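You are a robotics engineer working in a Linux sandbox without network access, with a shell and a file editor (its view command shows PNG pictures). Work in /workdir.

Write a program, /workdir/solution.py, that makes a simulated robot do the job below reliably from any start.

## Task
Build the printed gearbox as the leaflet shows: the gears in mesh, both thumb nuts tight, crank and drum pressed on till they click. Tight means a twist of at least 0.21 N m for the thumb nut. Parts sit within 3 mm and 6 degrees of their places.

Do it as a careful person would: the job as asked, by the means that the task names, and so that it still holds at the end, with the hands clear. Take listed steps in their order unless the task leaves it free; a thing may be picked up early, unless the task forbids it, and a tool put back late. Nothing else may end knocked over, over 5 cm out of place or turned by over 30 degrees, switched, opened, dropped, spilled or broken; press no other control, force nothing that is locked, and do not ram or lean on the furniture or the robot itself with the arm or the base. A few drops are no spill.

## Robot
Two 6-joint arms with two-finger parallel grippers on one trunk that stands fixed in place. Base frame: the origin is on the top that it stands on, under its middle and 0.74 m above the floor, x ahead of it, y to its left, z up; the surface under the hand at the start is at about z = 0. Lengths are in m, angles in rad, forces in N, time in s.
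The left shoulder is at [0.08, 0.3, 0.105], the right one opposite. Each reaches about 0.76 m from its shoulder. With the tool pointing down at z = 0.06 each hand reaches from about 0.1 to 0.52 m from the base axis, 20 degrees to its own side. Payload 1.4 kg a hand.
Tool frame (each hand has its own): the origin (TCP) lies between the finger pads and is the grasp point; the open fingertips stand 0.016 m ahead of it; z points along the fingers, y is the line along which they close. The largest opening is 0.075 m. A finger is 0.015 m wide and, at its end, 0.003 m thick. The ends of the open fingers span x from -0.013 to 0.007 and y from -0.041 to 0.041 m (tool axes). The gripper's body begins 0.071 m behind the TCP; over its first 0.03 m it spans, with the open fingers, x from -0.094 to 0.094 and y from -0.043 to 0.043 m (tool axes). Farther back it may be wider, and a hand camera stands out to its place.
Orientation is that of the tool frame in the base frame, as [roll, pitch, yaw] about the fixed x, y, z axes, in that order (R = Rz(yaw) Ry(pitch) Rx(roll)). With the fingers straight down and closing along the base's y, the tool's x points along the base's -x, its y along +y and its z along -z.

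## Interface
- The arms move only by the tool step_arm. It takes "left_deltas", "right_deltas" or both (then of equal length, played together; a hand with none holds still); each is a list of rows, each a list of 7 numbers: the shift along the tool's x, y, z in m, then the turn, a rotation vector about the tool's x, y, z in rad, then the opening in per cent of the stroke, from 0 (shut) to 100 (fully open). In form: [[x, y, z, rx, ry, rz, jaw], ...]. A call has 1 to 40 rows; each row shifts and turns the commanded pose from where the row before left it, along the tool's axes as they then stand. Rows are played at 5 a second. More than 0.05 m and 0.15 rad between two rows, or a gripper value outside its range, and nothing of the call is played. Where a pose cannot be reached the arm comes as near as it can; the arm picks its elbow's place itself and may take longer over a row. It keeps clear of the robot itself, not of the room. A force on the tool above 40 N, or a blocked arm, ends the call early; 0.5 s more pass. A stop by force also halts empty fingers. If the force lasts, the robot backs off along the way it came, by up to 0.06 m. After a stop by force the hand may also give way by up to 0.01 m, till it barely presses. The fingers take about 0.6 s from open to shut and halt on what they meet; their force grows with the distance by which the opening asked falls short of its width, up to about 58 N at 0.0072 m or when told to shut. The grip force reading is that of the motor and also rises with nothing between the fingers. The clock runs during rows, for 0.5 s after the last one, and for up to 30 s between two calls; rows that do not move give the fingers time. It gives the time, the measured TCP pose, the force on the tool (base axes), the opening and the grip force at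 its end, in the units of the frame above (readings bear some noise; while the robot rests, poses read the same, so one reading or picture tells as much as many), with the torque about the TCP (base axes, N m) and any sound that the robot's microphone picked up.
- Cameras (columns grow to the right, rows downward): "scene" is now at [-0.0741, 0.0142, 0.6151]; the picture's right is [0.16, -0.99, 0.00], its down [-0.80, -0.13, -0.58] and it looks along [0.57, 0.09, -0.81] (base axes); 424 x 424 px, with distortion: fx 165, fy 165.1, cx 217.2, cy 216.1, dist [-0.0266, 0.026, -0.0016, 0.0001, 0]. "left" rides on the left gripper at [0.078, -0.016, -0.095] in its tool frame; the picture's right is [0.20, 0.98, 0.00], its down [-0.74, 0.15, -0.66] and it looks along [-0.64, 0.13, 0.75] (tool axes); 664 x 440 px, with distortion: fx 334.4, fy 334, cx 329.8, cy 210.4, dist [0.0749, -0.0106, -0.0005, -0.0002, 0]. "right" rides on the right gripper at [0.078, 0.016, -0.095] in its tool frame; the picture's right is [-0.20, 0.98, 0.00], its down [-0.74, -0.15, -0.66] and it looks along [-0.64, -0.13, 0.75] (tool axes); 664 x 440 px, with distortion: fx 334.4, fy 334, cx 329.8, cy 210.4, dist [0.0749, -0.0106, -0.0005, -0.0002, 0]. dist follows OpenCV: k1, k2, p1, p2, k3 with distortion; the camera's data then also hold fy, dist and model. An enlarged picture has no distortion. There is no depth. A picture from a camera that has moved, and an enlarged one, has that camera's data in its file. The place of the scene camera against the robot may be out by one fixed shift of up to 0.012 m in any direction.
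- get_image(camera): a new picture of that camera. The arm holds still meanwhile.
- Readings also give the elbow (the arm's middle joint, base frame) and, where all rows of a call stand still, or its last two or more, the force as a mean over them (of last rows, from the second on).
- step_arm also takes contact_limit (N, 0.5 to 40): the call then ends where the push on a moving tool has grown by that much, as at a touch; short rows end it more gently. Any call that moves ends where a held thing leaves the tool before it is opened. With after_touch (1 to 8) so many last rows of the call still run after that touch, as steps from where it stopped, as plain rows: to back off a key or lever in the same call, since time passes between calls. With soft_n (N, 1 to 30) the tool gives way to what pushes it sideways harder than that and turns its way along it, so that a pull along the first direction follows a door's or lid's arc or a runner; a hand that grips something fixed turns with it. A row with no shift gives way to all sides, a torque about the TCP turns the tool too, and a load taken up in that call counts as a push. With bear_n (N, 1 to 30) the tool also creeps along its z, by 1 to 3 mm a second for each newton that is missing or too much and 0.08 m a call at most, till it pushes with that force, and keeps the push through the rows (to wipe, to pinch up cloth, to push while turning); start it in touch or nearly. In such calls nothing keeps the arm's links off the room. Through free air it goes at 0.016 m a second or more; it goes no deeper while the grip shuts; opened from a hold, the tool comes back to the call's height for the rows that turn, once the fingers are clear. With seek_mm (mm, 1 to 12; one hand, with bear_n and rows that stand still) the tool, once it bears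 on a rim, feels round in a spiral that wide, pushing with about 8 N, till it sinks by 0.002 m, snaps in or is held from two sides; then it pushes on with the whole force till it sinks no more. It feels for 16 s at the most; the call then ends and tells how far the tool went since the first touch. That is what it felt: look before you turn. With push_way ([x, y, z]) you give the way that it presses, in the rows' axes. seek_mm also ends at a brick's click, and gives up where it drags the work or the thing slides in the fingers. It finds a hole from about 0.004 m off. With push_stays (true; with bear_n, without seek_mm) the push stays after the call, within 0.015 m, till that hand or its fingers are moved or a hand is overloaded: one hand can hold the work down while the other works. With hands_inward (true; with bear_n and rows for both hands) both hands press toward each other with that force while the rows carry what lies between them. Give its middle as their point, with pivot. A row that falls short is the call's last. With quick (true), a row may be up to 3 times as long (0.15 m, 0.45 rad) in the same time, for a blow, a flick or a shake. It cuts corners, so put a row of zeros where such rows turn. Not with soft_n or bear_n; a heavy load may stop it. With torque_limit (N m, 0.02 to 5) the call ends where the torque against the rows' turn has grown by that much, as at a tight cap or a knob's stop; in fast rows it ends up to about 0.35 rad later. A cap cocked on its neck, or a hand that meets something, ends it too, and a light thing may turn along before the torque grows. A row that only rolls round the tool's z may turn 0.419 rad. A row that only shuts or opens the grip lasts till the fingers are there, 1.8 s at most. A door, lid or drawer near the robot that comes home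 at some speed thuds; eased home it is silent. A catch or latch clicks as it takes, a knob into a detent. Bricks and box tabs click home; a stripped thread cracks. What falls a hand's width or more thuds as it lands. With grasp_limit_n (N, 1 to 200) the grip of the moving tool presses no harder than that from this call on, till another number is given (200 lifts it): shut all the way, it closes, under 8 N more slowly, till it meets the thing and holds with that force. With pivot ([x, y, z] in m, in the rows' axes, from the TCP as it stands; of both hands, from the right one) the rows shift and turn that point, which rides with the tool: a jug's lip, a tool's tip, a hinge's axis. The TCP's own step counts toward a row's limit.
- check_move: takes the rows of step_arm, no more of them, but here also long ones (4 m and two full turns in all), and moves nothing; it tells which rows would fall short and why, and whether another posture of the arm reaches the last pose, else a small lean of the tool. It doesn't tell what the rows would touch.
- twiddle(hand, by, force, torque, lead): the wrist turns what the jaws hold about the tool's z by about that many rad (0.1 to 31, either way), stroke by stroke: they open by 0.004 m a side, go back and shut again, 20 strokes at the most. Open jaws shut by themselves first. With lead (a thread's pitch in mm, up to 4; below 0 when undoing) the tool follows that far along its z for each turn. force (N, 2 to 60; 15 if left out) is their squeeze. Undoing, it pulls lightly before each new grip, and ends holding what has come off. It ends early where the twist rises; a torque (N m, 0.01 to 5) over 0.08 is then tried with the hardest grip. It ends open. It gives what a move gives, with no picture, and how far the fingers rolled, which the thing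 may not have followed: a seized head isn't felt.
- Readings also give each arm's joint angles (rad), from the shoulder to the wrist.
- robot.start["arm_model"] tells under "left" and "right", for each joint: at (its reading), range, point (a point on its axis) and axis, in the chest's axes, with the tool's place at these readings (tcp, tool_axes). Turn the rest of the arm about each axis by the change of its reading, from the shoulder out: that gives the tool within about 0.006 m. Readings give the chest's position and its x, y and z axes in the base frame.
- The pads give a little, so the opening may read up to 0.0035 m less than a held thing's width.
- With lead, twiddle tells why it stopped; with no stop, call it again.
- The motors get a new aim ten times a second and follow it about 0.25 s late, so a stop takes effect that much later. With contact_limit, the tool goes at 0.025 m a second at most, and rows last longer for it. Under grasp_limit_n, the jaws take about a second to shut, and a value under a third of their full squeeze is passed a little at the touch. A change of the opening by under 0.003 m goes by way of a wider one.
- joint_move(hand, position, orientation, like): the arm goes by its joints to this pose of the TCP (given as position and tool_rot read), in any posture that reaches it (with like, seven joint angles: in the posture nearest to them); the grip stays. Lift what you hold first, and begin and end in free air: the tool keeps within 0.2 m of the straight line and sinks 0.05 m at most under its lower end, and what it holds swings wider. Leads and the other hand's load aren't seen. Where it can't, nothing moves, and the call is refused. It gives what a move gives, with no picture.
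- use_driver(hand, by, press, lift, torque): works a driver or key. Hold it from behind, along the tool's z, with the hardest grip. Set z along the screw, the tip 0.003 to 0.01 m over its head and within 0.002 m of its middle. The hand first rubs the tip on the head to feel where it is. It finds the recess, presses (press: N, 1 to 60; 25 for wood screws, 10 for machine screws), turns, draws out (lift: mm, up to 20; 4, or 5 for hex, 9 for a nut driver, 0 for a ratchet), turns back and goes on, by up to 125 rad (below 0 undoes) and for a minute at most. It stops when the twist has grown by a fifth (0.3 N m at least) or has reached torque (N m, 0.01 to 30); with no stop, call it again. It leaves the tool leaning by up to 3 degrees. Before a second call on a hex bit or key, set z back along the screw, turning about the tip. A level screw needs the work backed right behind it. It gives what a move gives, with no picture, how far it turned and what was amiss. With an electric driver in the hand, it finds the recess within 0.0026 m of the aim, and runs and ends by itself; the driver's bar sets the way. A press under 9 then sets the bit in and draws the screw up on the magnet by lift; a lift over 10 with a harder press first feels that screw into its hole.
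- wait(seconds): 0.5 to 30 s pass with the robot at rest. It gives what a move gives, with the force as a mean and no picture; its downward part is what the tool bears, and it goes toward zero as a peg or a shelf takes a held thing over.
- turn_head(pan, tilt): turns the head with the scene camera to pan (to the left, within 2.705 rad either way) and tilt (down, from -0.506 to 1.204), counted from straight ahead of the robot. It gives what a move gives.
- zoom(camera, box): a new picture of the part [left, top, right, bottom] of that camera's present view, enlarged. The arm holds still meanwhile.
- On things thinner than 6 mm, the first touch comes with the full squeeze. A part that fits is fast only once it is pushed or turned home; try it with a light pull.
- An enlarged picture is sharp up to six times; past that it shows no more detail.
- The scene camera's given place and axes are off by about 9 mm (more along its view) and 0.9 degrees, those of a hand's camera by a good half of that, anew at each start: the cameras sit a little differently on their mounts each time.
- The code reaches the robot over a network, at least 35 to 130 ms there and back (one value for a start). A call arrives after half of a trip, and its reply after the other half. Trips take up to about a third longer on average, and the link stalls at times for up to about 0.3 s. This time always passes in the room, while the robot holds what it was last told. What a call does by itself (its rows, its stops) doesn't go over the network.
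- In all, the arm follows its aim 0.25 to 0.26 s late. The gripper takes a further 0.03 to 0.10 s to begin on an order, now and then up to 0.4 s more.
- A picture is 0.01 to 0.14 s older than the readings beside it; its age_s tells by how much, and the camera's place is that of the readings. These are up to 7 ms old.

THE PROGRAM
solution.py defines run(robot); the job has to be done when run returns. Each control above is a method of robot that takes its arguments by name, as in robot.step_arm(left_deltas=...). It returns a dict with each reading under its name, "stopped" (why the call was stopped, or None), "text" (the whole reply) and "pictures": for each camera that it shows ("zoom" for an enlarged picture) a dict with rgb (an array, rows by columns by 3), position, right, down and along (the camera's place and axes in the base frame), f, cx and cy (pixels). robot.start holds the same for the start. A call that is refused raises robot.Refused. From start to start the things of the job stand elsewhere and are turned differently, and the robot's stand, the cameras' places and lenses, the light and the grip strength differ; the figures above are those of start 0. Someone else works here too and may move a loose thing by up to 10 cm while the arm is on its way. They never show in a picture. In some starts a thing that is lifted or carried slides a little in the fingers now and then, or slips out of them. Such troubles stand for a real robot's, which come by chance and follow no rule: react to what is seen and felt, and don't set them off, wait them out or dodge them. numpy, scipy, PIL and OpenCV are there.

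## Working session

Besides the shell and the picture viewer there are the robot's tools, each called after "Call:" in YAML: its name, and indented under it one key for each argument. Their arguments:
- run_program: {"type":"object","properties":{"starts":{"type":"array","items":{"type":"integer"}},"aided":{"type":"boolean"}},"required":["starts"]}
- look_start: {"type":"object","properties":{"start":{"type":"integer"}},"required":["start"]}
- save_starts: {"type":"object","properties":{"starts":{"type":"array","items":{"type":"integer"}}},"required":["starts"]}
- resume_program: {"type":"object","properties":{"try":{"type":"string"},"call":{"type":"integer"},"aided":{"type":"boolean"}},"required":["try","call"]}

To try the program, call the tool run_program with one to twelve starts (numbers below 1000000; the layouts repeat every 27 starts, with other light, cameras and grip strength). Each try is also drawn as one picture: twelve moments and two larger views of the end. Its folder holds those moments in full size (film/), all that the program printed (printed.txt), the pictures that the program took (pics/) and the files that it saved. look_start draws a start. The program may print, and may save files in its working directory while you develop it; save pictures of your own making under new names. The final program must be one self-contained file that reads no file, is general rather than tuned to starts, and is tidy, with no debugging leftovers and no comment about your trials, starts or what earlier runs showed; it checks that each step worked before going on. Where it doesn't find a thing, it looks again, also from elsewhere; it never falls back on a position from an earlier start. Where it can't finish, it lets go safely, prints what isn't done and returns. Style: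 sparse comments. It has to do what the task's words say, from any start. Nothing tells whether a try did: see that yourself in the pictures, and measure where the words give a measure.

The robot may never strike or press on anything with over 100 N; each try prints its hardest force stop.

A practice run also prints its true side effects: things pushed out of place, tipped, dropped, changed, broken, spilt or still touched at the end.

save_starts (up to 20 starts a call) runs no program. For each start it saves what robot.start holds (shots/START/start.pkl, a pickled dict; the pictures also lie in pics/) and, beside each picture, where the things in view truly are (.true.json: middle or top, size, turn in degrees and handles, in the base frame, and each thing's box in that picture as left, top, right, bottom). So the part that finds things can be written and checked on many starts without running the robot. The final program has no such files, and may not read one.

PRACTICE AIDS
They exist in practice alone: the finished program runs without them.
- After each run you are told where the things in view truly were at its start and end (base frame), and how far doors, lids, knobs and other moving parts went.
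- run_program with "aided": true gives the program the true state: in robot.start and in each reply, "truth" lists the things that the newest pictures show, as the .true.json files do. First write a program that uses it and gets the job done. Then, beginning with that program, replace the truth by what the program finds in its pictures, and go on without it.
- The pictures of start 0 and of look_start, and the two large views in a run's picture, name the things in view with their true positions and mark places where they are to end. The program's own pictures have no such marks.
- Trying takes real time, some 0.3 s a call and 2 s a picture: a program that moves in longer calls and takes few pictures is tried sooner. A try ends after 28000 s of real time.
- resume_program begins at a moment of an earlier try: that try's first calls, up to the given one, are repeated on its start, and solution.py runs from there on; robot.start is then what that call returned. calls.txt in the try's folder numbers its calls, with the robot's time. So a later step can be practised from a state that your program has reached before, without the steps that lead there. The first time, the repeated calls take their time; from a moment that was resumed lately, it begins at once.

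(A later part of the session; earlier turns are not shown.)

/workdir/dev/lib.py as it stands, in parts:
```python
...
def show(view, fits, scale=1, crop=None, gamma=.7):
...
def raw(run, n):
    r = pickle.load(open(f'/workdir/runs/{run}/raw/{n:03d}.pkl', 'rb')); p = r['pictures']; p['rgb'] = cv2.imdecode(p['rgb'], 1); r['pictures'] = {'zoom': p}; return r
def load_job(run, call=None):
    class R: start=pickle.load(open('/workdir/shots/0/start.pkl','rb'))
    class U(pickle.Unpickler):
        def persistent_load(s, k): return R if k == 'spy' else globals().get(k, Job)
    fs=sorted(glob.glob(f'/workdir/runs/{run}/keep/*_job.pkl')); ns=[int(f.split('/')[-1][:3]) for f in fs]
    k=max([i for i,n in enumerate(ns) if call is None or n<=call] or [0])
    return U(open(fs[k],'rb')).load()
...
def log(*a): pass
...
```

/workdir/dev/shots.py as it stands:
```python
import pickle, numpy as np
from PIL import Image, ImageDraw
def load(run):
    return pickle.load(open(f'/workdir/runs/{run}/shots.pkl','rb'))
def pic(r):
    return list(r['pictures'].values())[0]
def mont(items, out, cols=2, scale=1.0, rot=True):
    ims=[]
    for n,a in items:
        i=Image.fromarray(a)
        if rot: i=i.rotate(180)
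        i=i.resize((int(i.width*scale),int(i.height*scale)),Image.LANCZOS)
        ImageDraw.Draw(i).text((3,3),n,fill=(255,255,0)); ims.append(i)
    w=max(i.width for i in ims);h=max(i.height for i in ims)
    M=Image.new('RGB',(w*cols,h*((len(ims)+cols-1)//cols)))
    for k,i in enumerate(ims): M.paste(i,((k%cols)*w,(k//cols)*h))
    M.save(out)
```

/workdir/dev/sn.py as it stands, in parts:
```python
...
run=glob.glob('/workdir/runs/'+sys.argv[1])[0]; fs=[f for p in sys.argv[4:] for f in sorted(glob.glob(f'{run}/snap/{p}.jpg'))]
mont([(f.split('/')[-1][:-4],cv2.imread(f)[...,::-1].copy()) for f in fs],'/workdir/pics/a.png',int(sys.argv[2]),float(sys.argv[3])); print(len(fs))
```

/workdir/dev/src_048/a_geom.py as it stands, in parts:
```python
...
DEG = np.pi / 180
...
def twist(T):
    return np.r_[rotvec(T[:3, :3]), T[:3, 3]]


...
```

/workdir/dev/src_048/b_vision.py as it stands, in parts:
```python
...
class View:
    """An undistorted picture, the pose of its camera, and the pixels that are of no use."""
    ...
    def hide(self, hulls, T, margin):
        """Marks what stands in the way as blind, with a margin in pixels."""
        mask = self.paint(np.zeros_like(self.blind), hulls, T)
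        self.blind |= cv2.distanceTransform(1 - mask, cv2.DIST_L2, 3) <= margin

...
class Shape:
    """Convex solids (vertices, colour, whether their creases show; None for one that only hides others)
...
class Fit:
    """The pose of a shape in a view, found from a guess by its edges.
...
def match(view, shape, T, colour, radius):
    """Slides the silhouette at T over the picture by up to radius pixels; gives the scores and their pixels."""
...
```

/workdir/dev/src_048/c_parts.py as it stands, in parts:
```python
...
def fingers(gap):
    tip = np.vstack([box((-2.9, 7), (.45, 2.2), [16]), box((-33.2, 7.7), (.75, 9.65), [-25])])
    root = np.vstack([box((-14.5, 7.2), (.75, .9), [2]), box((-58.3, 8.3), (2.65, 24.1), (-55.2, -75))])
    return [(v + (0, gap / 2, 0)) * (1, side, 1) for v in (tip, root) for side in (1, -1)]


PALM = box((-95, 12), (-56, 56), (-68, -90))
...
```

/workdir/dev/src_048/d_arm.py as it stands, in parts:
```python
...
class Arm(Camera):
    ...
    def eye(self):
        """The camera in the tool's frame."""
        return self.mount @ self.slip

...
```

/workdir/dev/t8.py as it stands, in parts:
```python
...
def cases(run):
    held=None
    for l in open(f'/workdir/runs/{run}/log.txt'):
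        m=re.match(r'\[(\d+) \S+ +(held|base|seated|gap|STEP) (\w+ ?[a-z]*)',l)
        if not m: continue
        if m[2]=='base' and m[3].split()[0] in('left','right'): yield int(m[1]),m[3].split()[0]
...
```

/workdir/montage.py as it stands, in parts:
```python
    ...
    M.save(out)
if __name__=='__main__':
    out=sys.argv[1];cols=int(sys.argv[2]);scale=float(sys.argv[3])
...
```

```bash
cd /workdir; cat src/b_vision.py; sed -n '/def fingers/,$p' src/c_parts.py
```

```text
# The log chroma (R/G, B/G) of each material against that of the table.
HUES = {'grey': (-.11, .21), 'yellow': (.09, -.5), 'orange': (.45, -.46), 'green': (-.58, -.23), 'blue': (-.52, .73)}
COLOURS = ['table', 'white', 'black', *HUES]


def ramp(x, low, high):
    return np.clip((x - low) / (high - low), 0, 1)


def sample(image, P):
    P = P.astype(np.float32)
    return cv2.remap(image, P[..., 0], P[..., 1], cv2.INTER_LINEAR, borderMode=cv2.BORDER_REPLICATE)


def camera_of(picture):
    axes = np.array([picture['right'], picture['down'], picture['along']]).T
    return pose(np.array(picture['position']) * 1e3, Rotation.from_matrix(axes).as_matrix())


def log_colours(rgb):
    logs = np.log(cv2.GaussianBlur(rgb.astype(np.float32), (0, 0), 1) + 4)
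    return logs[..., [0, 2]] - logs[..., 1:2], logs.mean(2)


def table_chroma(picture):
    """The colour that the table has for this camera."""
    X = apply(inv(camera_of(picture)), box(np.arange(120, 480, 5), np.arange(-380, 400, 5), [0]))
    P = X[:, :2] / np.maximum(X[:, 2:], 5) * picture['f'] + (picture['cx'], picture['cy'])
    chroma = sample(log_colours(picture['rgb'])[0], P[None, ((P > 0) & (P < picture['rgb'].shape[1::-1])).all(1)])[0]
    greyness = chroma @ HUES['grey']
    mode = np.median(chroma[greyness < np.median(greyness)], 0)
    for width in (.1, .06, .04):
        near = np.linalg.norm(chroma - mode, axis=1) < width
        mode = chroma[near].mean(0) if near.any() else mode
    return mode


class View:
    """An undistorted picture, the pose of its camera, and the pixels that are of no use."""

    def __init__(self, picture, table):
        self.rgb, self.f, self.centre = picture['rgb'], picture['f'], np.array([picture['cx'], picture['cy']])
        self.camera, self.size = camera_of(picture), np.array(self.rgb.shape[1::-1])
        self.sharp = cv2.GaussianBlur(self.rgb.astype(np.float32), (0, 0), .6)
        chroma, level = log_colours(self.rgb)
        few = chroma[::5, ::5].reshape(-1, 2)
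        for _ in range(2):
            near = np.linalg.norm(few - table, axis=1) < .05
            table = few[near].mean(0) if near.mean() > .08 else table
        self.chroma, self.maps = chroma - table, {}
        self.table = table  #DEV
        weight = self.colour('table')
        mean = float((weight * level).sum() / weight.sum()) if weight.mean() > .02 else 4.5
        for blur in (14, 4):
            small = [cv2.GaussianBlur(cv2.resize(a, None, fx=.125, fy=.125, interpolation=cv2.INTER_AREA), (0, 0), blur)
                     for a in (weight * level, weight)]
            self.level = level - cv2.resize((small[0] + .02 * mean) / (small[1] + .02), tuple(map(int, self.size)))
            weight = weight * (self.level > -.45)
        self.blind = np.zeros(self.rgb.shape[:2], np.uint8)

    def colour(self, name):
        """How well each pixel matches a material, from 0 to 1."""
        if name not in self.maps:
            grey = np.float32(HUES['grey'])
            if name == 'table':
                p = ramp(np.linalg.norm(self.chroma, axis=2), .16, .09)
            elif name == 'white':
                p = ramp(self.chroma @ unit(grey), .05, .12) * ramp(np.linalg.norm(self.chroma - grey, axis=2), .3, .22)
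                p = p * ramp(self.level, -.9, -.6)
            elif name == 'black':
                p = ramp(np.linalg.norm(self.chroma - grey * .7, axis=2), .45, .3)
                p = p * ramp(self.level - .2 * (1 - self.colour('table')), -.45, -.75)
            else:
                hue = np.float32(HUES[name])
                along = self.chroma @ unit(hue)
                across = np.abs(self.chroma @ unit(hue[::-1] * np.float32([1, -1])))
                size = np.linalg.norm(hue)
                p = ramp(along, .3 * size, .65 * size) * ramp(across - .3 * along, .12, .04)
                if name == 'grey':
                    p = p * ramp(along, .6, .45)
            self.maps[name] = p.astype(np.float32)
        return self.maps[name]

    def edges(self, width):
        """For eight directions, how surely an edge lies across it within so many pixels."""
        if width not in self.maps:
            smooth = cv2.GaussianBlur(self.sharp, (0, 0), .5 + width / 5)
            gx, gy = (cv2.Sobel(smooth, cv2.CV_32F, *order) for order in ((1, 0), (0, 1)))
            slopes = [np.linalg.norm(gx * np.cos(a) + gy * np.sin(a), axis=2) for a in np.arange(8, dtype=np.float32) * np.pi / 8]
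            gain = (1 + width / 3) / (smooth.mean(2) + 20)
            self.maps[width] = [cv2.dilate(np.tanh(np.maximum(slopes[k] - 1.5 * slopes[k - 4], 0) * gain), np.ones((width, width))) for k in range(8)]
        return self.maps[width]

    def project(self, X):
        return X[..., :2] / np.maximum(X[..., 2:], 5) * self.f + self.centre

    def pixel(self, X):
        return self.project(apply(inv(self.camera), X))

    def scale(self, X):
        """Pixels to the mm at a point."""
        return self.f / max(apply(inv(self.camera), X)[2], 50)

    def ground(self, P, z=0.):
        """Where the rays through the pixels P meet the height z."""
        rays = np.concatenate([(P - self.centre) / self.f, np.ones_like(P[..., :1])], -1) @ self.camera[:3, :3].T
        return self.camera[:3, 3] + rays * (z - self.camera[2, 3]) / np.minimum(rays[..., 2:], -1e-3)

    def paint(self, mask, hulls, T, value=1):
        M = inv(self.camera) @ T
        for vertices in hulls:
            X = apply(M, vertices)
            if X[:, 2].max() > 20:
                P = np.round(np.clip(self.project(X), -2e4, 2e4) * 16).astype(np.int32)
                cv2.fillConvexPoly(mask, cv2.convexHull(P), value, shift=4)
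        return mask

    def hide(self, hulls, T, margin):
        """Marks what stands in the way as blind, with a margin in pixels."""
        mask = self.paint(np.zeros_like(self.blind), hulls, T)
        self.blind |= cv2.distanceTransform(1 - mask, cv2.DIST_L2, 3) <= margin

    def fork(self, blind=1):
        view = copy(self)
        view.blind = blind * self.blind
        return view

    def hide_balls(self, centres, radii):
        for X, r in zip(apply(inv(self.camera), centres), radii):
            if X[2] > r:
                cv2.circle(self.blind, np.round(self.project(X)).astype(int).tolist(), int(r * self.f * np.linalg.norm(X) / X[2] ** 2), 1, -1)

    def usable(self, P, border=3):
        inside = ((P > border) & (P < self.size - 1 - border)).all(-1)
        x, y = np.moveaxis(np.clip(np.round(P), 0, self.size - 1).astype(int), -1, 0)
        return inside & (self.blind[y, x] == 0)


class Shape:
    """Convex solids (vertices, colour, whether their creases show; None for one that only hides others)
    and flat outlines (points, colour within)."""

    def __init__(self, solids, outlines=()):
        self.solids, self.outlines = list(solids), list(outlines)
        self.hulls = [np.array(s[0], float) for s in self.solids]
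        self.colours = np.array([COLOURS.index(s[1]) if s[1] else -1 for s in self.solids])
        edges, planes = [], []
        for vertices, colour, (_, _, creases) in zip(self.hulls, self.colours, self.solids):
            hull = ConvexHull(vertices)
            planes.append(hull.equations[np.unique(hull.equations.round(3), axis=0, return_index=True)[1]])
            i, k = np.nonzero(hull.neighbors > np.arange(len(hull.neighbors))[:, None])
            n1, n2 = hull.equations[i, :3], hull.equations[hull.neighbors[i, k], :3]
            a, b = vertices[hull.simplices[i, (k + 1) % 3]], vertices[hull.simplices[i, (k + 2) % 3]]
            bend = (n1 * n2).sum(1)
            rows = np.c_[a, b, n1, n2, bool(creases) & (bend < .5), np.full(len(a), colour), np.zeros(len(a))]
            edges.append(rows[(bend < .99999) & (creases is not None)])
        for points, colour in self.outlines:
            a = np.array(points, float)
            b = np.roll(a, -1, 0)
            out = unit(np.cross(b - a, UP))
            edges.append(np.c_[a, b, np.where(a[:, 2:] > 0, UP, -UP), out, np.zeros(len(a)), np.full(len(a), COLOURS.index(colour) if colour else -1), np.ones(len(a))])
        self.edges = np.vstack(edges)
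        self.planes, self.first = np.vstack(planes).astype(np.float32), np.cumsum([0] + [len(p) for p in planes[:-1]])
        self.vertices = np.vstack(self.hulls)
        self.middle = (self.vertices.min(0) + self.vertices.max(0)) / 2
        self.radius = np.linalg.norm(self.vertices - self.middle, axis=1).max()
        ways = np.array([(np.cos(a), np.sin(a), z) for a in np.arange(12) * np.pi / 6 for z in (-2, 2)])
        self.outermost = self.vertices[np.unique((self.vertices @ ways.T).argmax(0))]

    def crossing(self, X, eye, shrink):
        """Where each ray from the eye (0) through X (1) enters each solid; infinite for a miss."""
        start = (self.planes[:, :3] @ eye + self.planes[:, 3] + shrink).astype(np.float32)
        slope = (X - eye).astype(np.float32) @ self.planes[:, :3].T
        t = -start / np.where(np.abs(slope) < 1e-9, 1e-9, slope)
        enter = np.maximum.reduceat(np.where(slope < 0, t, -np.inf), self.first, axis=1)
        leave = np.minimum.reduceat(np.where(slope < 0, np.inf, t), self.first, axis=1)
        return np.where(enter < leave, enter, np.inf)

    def marks(self, view, T, spacing):
        """Points on the visible edges, their outward normals across the line of sight, and the colour
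        within wherever the edge parts it from another one (else -1)."""
        M = inv(view.camera) @ T
        eye, e = inv(M)[:3, 3], self.edges
        front = [((eye - e[:, :3]) * e[:, k:k + 3]).sum(1) > 0 for k in (6, 9)]
        rim = np.where(e[:, 14] > 0, front[0], front[0] != front[1])
        keep = rim | (front[0] & front[1] & (e[:, 12] > 0))
        e, rim = e[keep], rim[keep]
        ends = [apply(M, e[:, k:k + 3]) for k in (0, 3)]
        depth = np.maximum(np.maximum(ends[0][:, 2], ends[1][:, 2]), 60)
        length = np.linalg.norm(np.cross(e[:, 3:6] - e[:, :3], unit(e[:, :3] - eye)), axis=1) * view.f / depth
        run = np.r_[0, np.cumsum(length)]
        at = np.interp(np.arange(spacing / 2, run[-1], spacing), run, np.arange(len(run)))
        i = at.astype(int)
        e, rim = e[i], rim[i]
        X = e[:, :3] + (e[:, 3:6] - e[:, :3]) * (at - i)[:, None]
        keep = view.usable(view.project(apply(M, X))) & (apply(M, X)[:, 2] > 30)
        e, rim, X = e[keep], rim[keep], X[keep]
        N = unit(np.cross(e[:, 3:6] - e[:, :3], X - eye))
        N *= np.where((N * (e[:, 9:12] + e[:, 6:9] * (1 - e[:, 14:]))).sum(1) < 0, -1, 1)[:, None]
        keep = self.crossing(X + .1 * N, eye, .08).min(1, initial=np.inf) > 1
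        e, rim, X, N = e[keep], rim[keep], X[keep], N[keep]
        behind = self.crossing(X + .7 * N, eye, 0)
        same = np.isfinite(behind).any(1) & (self.colours[behind.argmin(1)] == e[:, 13])
        return X, N, np.where(rim & (~same | (e[:, 14] > 0)), e[:, 13], -1).astype(int)


def find_edges(view, P, n, colour, reach, by_colour):
    """Looks along the normals n from the pixels P for the best edge; gives its offset and its weight."""
    step = max(.5, reach / 16)
    lag = 2 if by_colour else 1
    pad = 6
    k = step * np.arange(-np.ceil(reach / step) - pad, np.ceil(reach / step) + pad + 1)
    Q = P[:, None] + n[:, None] * k[:, None]
    side = n[:, None, ::-1] * [1, -1] * 1.5
    strip = (sample(view.sharp, Q) + sample(view.sharp, Q + side) + sample(view.sharp, Q - side)) / 3
    ahead = lambda a, d: a[:, pad + d:a.shape[1] - pad + d]
    change = ahead(strip, lag) - ahead(strip, -lag)
    grey = change.mean(2, keepdims=True)
    strength = np.sqrt(grey[..., 0] ** 2 + 1.5 * ((change - grey) ** 2).sum(2))
    light = (ahead(strip, 4) + ahead(strip, -4)).mean(2) / 2 + 20
    score = np.tanh(strength / light / .25)
    for c in set(colour) - {-1}:
        p = sample(view.colour(COLOURS[c]), Q[colour == c])
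        drop = np.clip((ahead(p, -6) + ahead(p, -3) - ahead(p, 3) - ahead(p, 6)) / 2, 0, 1)
        score[colour == c] = drop * (.3 + score[colour == c]) if by_colour else (.25 + drop) * score[colour == c] * 1.5
    if by_colour:
        score[colour < 0] = 0
    k = k[pad:-pad]
    rank = score * (1 + 1e-3 * strength) * np.exp(-.5 * (k / (.8 * reach)) ** 2) * ahead(view.usable(Q), 0)
    if not by_colour:
        rank[:, 1:-1] *= (strength[:, 1:-1] >= strength[:, :-2]) & (strength[:, 1:-1] >= strength[:, 2:])
    j, i = 1 + rank[:, 1:-1].argmax(1), np.arange(len(P))
    a, b, c = (strength[i, j + d] for d in (-1, 0, 1))
    offset = k[j] + step * np.clip(.5 * (a - c) / np.minimum(a - 2 * b + c, -1e-6), -.5, .5)
    return offset, np.minimum(2 * score[i, j], 1) * (rank[i, j] > 0)


class Fit:
    """The pose of a shape in a view, found from a guess by its edges.

    The guess is trusted to sigma: turns about the shape's x, y, z (degrees), then shifts along them.
    reach is how far off, in pixels, the guess may lie."""

    def __init__(self, view, shape, guess, sigma, reach, start=None, spacing=5):
        self.T, self.cover = guess if start is None else start, np.eye(6) * 1e6
        self.share = self.count = self.merit = self.support = 0.
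        prior = np.diag(1 / (np.array(sigma) * np.repeat([DEG, 1], 3)) ** 2)
        reaches = [r for r in reach * .62 ** np.arange(12) if r > 3.5] + [3.5, 3, 2.5]
        made = np.inf
        for reach in reaches:
            if reach < made * .45 or reach == 3:
                X, N, colour = shape.marks(view, self.T, spacing * (2 if reach > 8 else 1))
                made = reach
            if len(X) < 12:
                self.share = 0.
                return
            M = inv(view.camera) @ self.T
            P = view.project(apply(M, X))
            n = unit(view.project(apply(M, X + .1 * N)) - P)
            offset, weight = find_edges(view, P, n, colour, reach, reach > 8 and colour.max() >= 0)
            Q = P + n * offset[:, None]
            for scale in np.array([.6, .35, .2, .2]) * reach:
                M = inv(view.camera) @ self.T
                Y = apply(M, X)
                miss = ((Q - view.project(Y)) * n).sum(1)
                push = (np.c_[n, -(n * Y[:, :2]).sum(1) / Y[:, 2]] * view.f / Y[:, 2:]) @ M[:3, :3]
                J = np.c_[np.cross(X, push), push]
                w = weight / (1 + (miss / scale) ** 2) ** 2 / scale ** 2 * min(.5, 40 / len(X))
                H = J.T @ (J * w[:, None]) + prior
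                d = np.linalg.solve(H, J.T @ (w * miss) + prior @ twist(inv(self.T) @ guess))
                self.T = self.T @ untwist(d)
        good = weight * (np.abs(miss) < 1.2)
        outer = colour >= 0 if (colour >= 0).sum() > 10 else colour < 99
        self.share, self.count, self.merit, self.cover = good[outer].mean(), good.sum(), (good - .35).sum(), np.linalg.inv(H)
        borne, offered = (J.T @ (J * w[:, None]) for w in (good, np.ones(len(J))))
        self.support = eigh(borne + 20 * prior, offered + 40 * prior, eigvals_only=True)[0]
        self.X, self.miss, self.weight, self.colour, self.Q, self.n, self.M = X, miss, weight, colour, Q, n, inv(view.camera) @ self.T  #DEV


def match(view, shape, T, colour, radius):
    """Slides the silhouette at T over the picture by up to radius pixels; gives the scores and their pixels."""
    P = view.pixel(apply(T, shape.vertices))
    span = np.ptp(P, axis=0)
    zoom = min(1., 36 / span.min(), 160 / span.max())
    rim = int(np.clip(.16 * span.min() * zoom, 2, 6))
    corner, play = P.min(0) - (rim + 1) / zoom, int(radius * zoom) + 1
    size = (span * zoom + 2 * rim + 4).astype(int)

    def stencil(hulls):
        mask = np.zeros(size[::-1], np.uint8)
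        for hull in hulls:
            points = np.round((view.pixel(apply(T, hull)) - corner) * zoom * 16).astype(np.int32)
            cv2.fillConvexPoly(mask, cv2.convexHull(points), 1, shift=4)
        return mask

    def contrast(image, inner, outer):
        warp = lambda a: cv2.warpAffine(a, np.c_[np.eye(2) * zoom, play - corner * zoom], tuple(map(int, size + 2 * play)))
        seen = warp(1 - view.blind.astype(np.float32))
        image = warp(cv2.blur(image, (int(1 / zoom) | 1,) * 2)) * seen
        mean = lambda a, mask: cv2.matchTemplate(a, (mask / max(mask.sum(), 1)).astype(np.float32), cv2.TM_CCORR)
        return np.subtract(*[mean(image, mask) / np.maximum(mean(seen, mask), .6) for mask in (inner, outer)])

    mask = stencil(shape.hulls)
    around = cv2.dilate(mask, cv2.getStructuringElement(cv2.MORPH_ELLIPSE, (2 * rim + 1,) * 2)) - mask
    scores = contrast(view.colour(colour), mask > stencil([bore for bore, _ in shape.outlines[:1]]), around)
    if colour == 'white' and T[2, 2] > .9:
        # A white tube hardly stands out from the table, but its bore does from its top.
        bore = shape.outlines[0][0]
        face, hole = stencil([bore * (1.5, 1.5, 1)]) - stencil([bore]), stencil([bore * (.7, .7, 1)])
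        scores = np.sqrt(np.clip(scores, 0, 1) * np.clip(contrast(view.level, face, hole) / .55, 0, 1))
    shift = (np.stack(np.meshgrid(*[np.arange(2 * play + 1)] * 2), -1) - play) / zoom
    return scores, view.pixel(apply(T, shape.middle)) + shift


def match_edges(view, shape, T, colour, radius):
    """As match, for a thing that has the colour of what lies behind it."""
    scale, play = view.scale(T[:3, 3]), int(radius) + 1
    X, N, _ = shape.marks(view.fork(0), T, 1.5 * scale)
    P = view.pixel(apply(T, X))
    n = view.pixel(apply(T, X + .1 * N)) - P
    maps = view.edges(int(2 * scale) | 1)
    window = lambda image, p: cv2.getRectSubPix(image, (2 * play + 1,) * 2, tuple(map(float, p)), patchType=cv2.CV_32F)
    found, seen, clear = *np.zeros((2, 2 * play + 1, 2 * play + 1)), np.pad(1 - view.blind[1:-1, 1:-1], 1)
    for p, k in zip(P, np.round(np.arctan2(n[:, 1], n[:, 0]) * 8 / np.pi).astype(int) % 8):
        usable = window(clear, p)
        found, seen = found + usable * window(maps[k], p), seen + usable
    middle = view.pixel(apply(T, shape.middle))
    scores = found / np.maximum(seen, max(.8 * len(P), 60)) * window(cv2.blur(view.colour(colour), (int(8 * scale) | 1,) * 2), middle)
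    return scores, middle + np.stack(np.meshgrid(*[np.arange(-play, play + 1)] * 2), -1)
def fingers(gap):
    tip = np.vstack([box((-2.9, 7), (.45, 2.2), [16]), box((-33.2, 7.7), (.75, 9.65), [-25])])
    root = np.vstack([box((-14.5, 7.2), (.75, .9), [2]), box((-58.3, 8.3), (2.65, 24.1), (-55.2, -75))])
    return [(v + (0, gap / 2, 0)) * (1, side, 1) for v in (tip, root) for side in (1, -1)]


PALM = box((-95, 12), (-56, 56), (-68, -90))


def hand_balls(gap, eye):
    """Balls (x, y, z, radius) over the fingers and around the gripper's body and its camera."""
    balls = []
    for z, back, thick, r in ((16, -5, 2.5, 0), (11, -9, 3.5, 0), (5, -14, 4.5, 0), (-2, -20, 6, 0), (-10, -27, 7.5, .5),
                              (-19, -36, 10, 1), (-29, -46, 13.5, 2), (-41, -60, 19, 4), (-55, -76, 24, 6)):
        xs = np.linspace(back, 7.5, min(int((7.5 - back) / 7) + 2, 7))
        balls += [(x, side * (gap / 2 + y), z, r) for x in xs for y in (.5, thick) for side in (1, -1)]
    balls += [(x, y, -78, 20) for x in (-84, -56, -28, 0) for y in (-42, -14, 14, 42)]
    balls += [(-44, 0, -108, 38), (-44, 0, -140, 38), (50, eye[1, 3], -100, 15), (25, eye[1, 3], -100, 15)]
    balls += [(*apply(eye, (0, 0, -11.5)), 18), *[(*corner, 6) for corner in apply(eye, box((-12, 12), (-12, 12), (-23, 0)))]]
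    return np.array(balls)
```

```bash
cd /workdir/dev; cat > t55.py <<'EOF'
from lib import *
import re
def views(run):
    out={'left':[],'right':[]}
    for l in open(f'/workdir/runs/{run}/log.txt'):
        m=re.match(r'\[(\d+) \d+s\]   base (left|right)',l)
        if m and int(m[1]) not in out[m[2]]: out[m[2]].append(int(m[1]))
        if 'STEP' in l: break
    return out
def prep(job,run,n,name):
    arm=job.arms[name=='right']; p=raw(run,n)['pictures']['zoom']; v=View(p,np.float32(arm.table)); v.camera=arm.mount
    v.hide([PALM],np.eye(4),25); return v
SH=Shape([(v,'black',False) for v in fingers(74.9)])
if __name__=='__main__':
  ims=[]
  for run,name in [('041_start103','left'),('041_start108','right'),('044_start114','right'),('044_start120','right'),('045_start131','right'),('045_start132','left'),('048_start136','right'),('048_start141','right'),('048_start142','left'),('048_start144','right')]:
    job=load_job(run,0); print(run,name)
    for k,n in enumerate(views(run)[name][:3]):
        v=prep(job,run,n,name)
        fit=max((Fit(v,SH,np.eye(4),(.5,.5,.5,4,4,4),r) for r in (24,12)),key=lambda f:f.count)
        print('   ',n,'%.2f'%fit.share,int(fit.count),twist(fit.T)/np.repeat([DEG,1],3))
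        if k==0: ims.append(cv2.resize(show(v,[fit]),None,fx=.6,fy=.6))
  ims+= [ims[0]*0]*2
  cv2.imwrite('/workdir/pics/a.png',np.vstack([np.hstack(ims[i:i+3]) for i in range(0,12,3)])[...,::-1])
EOF
python3 t55.py
```

```text
041_start103 left
    26 0.43 77 [  0.09   0.14   0.04 -11.46   0.31   9.99]
    29 0.20 37 [ 0.22  0.02 -0.16 -0.48  2.09  4.06]
    32 0.71 109 [  0.24  -0.1    0.1  -14.66   0.38   5.87]
041_start108 right
    15 0.35 64 [ 0.18 -0.05 -0.15 -5.07 -0.72 -3.61]
    18 0.34 62 [ 0.14  0.03 -0.14 -4.94 -0.72 -3.76]
    21 0.24 47 [ 0.14 -0.01 -0.09 -1.17 -0.95  0.21]
044_start114 right
    15 0.39 75 [-0.04 -0.14  0.02  4.   -6.84  4.25]
    18 0.38 75 [-0.02 -0.06  0.04  4.03 -6.83  4.19]
    21 0.65 128 [ 0.4   0.33 -0.08  3.43 -7.98  7.49]
044_start120 right
    15 0.38 70 [ 0.32  0.31 -0.2  -3.01  2.78  8.59]
    18 0.38 67 [ 0.02  0.27 -0.12 -3.14  3.15  9.09]
    21 0.37 68 [ 0.09  0.31 -0.14 -3.12  3.09  8.96]
045_start131 right
    15 0.37 62 [ 0.1  -0.04 -0.13 -5.73 -2.77 -3.79]
    18 0.21 40 [ 0.02 -0.01  0.   -0.89 -2.87  1.58]
    21 0.39 65 [ 0.14 -0.06 -0.1  -5.88 -2.71 -3.67]
045_start132 left
    26 0.43 76 [-0.08  0.05  0.09 -2.13 -3.19  1.25]
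    29 0.42 76 [-0.11  0.13  0.15 -3.29 -2.32  3.4 ]
    32 0.43 75 [-0.14  0.04  0.18 -2.09 -3.11  1.36]
048_start136 right
    15 0.48 80 [ 0.04  0.18 -0.04 -6.82  3.46  6.  ]
    18 0.72 123 [-0.03  0.33 -0.05 -7.72  3.38  8.93]
    21 0.79 136 [-0.12  0.59 -0.03 -8.11  3.37 10.12]
048_start141 right
    15 0.56 111 [-0.11  0.44  0.11  3.9  -4.75 11.67]
    18 0.41 84 [-0.03  0.16 -0.05  4.07 -2.22  4.14]
    21 0.38 79 [-0.09  0.21  0.02  4.24 -1.86  3.19]
048_start142 left
    26 0.47 88 [-0.13  0.24 -0.09  1.46  4.89 10.04]
    29 0.42 80 [-0.19  0.31 -0.04  1.55  4.95  9.83]
    32 0.48 89 [-0.14  0.28 -0.08  1.47  4.88  9.99]
048_start144 right
    15 0.45 77 [ 0.12  0.02 -0.14 -2.46 -0.35 -0.6 ]
    18 0.46 80 [ 0.14  0.12 -0.17 -3.21 -0.93  0.67]
    21 0.45 78 [ 0.16  0.02 -0.11 -2.25 -0.2  -0.85]
```

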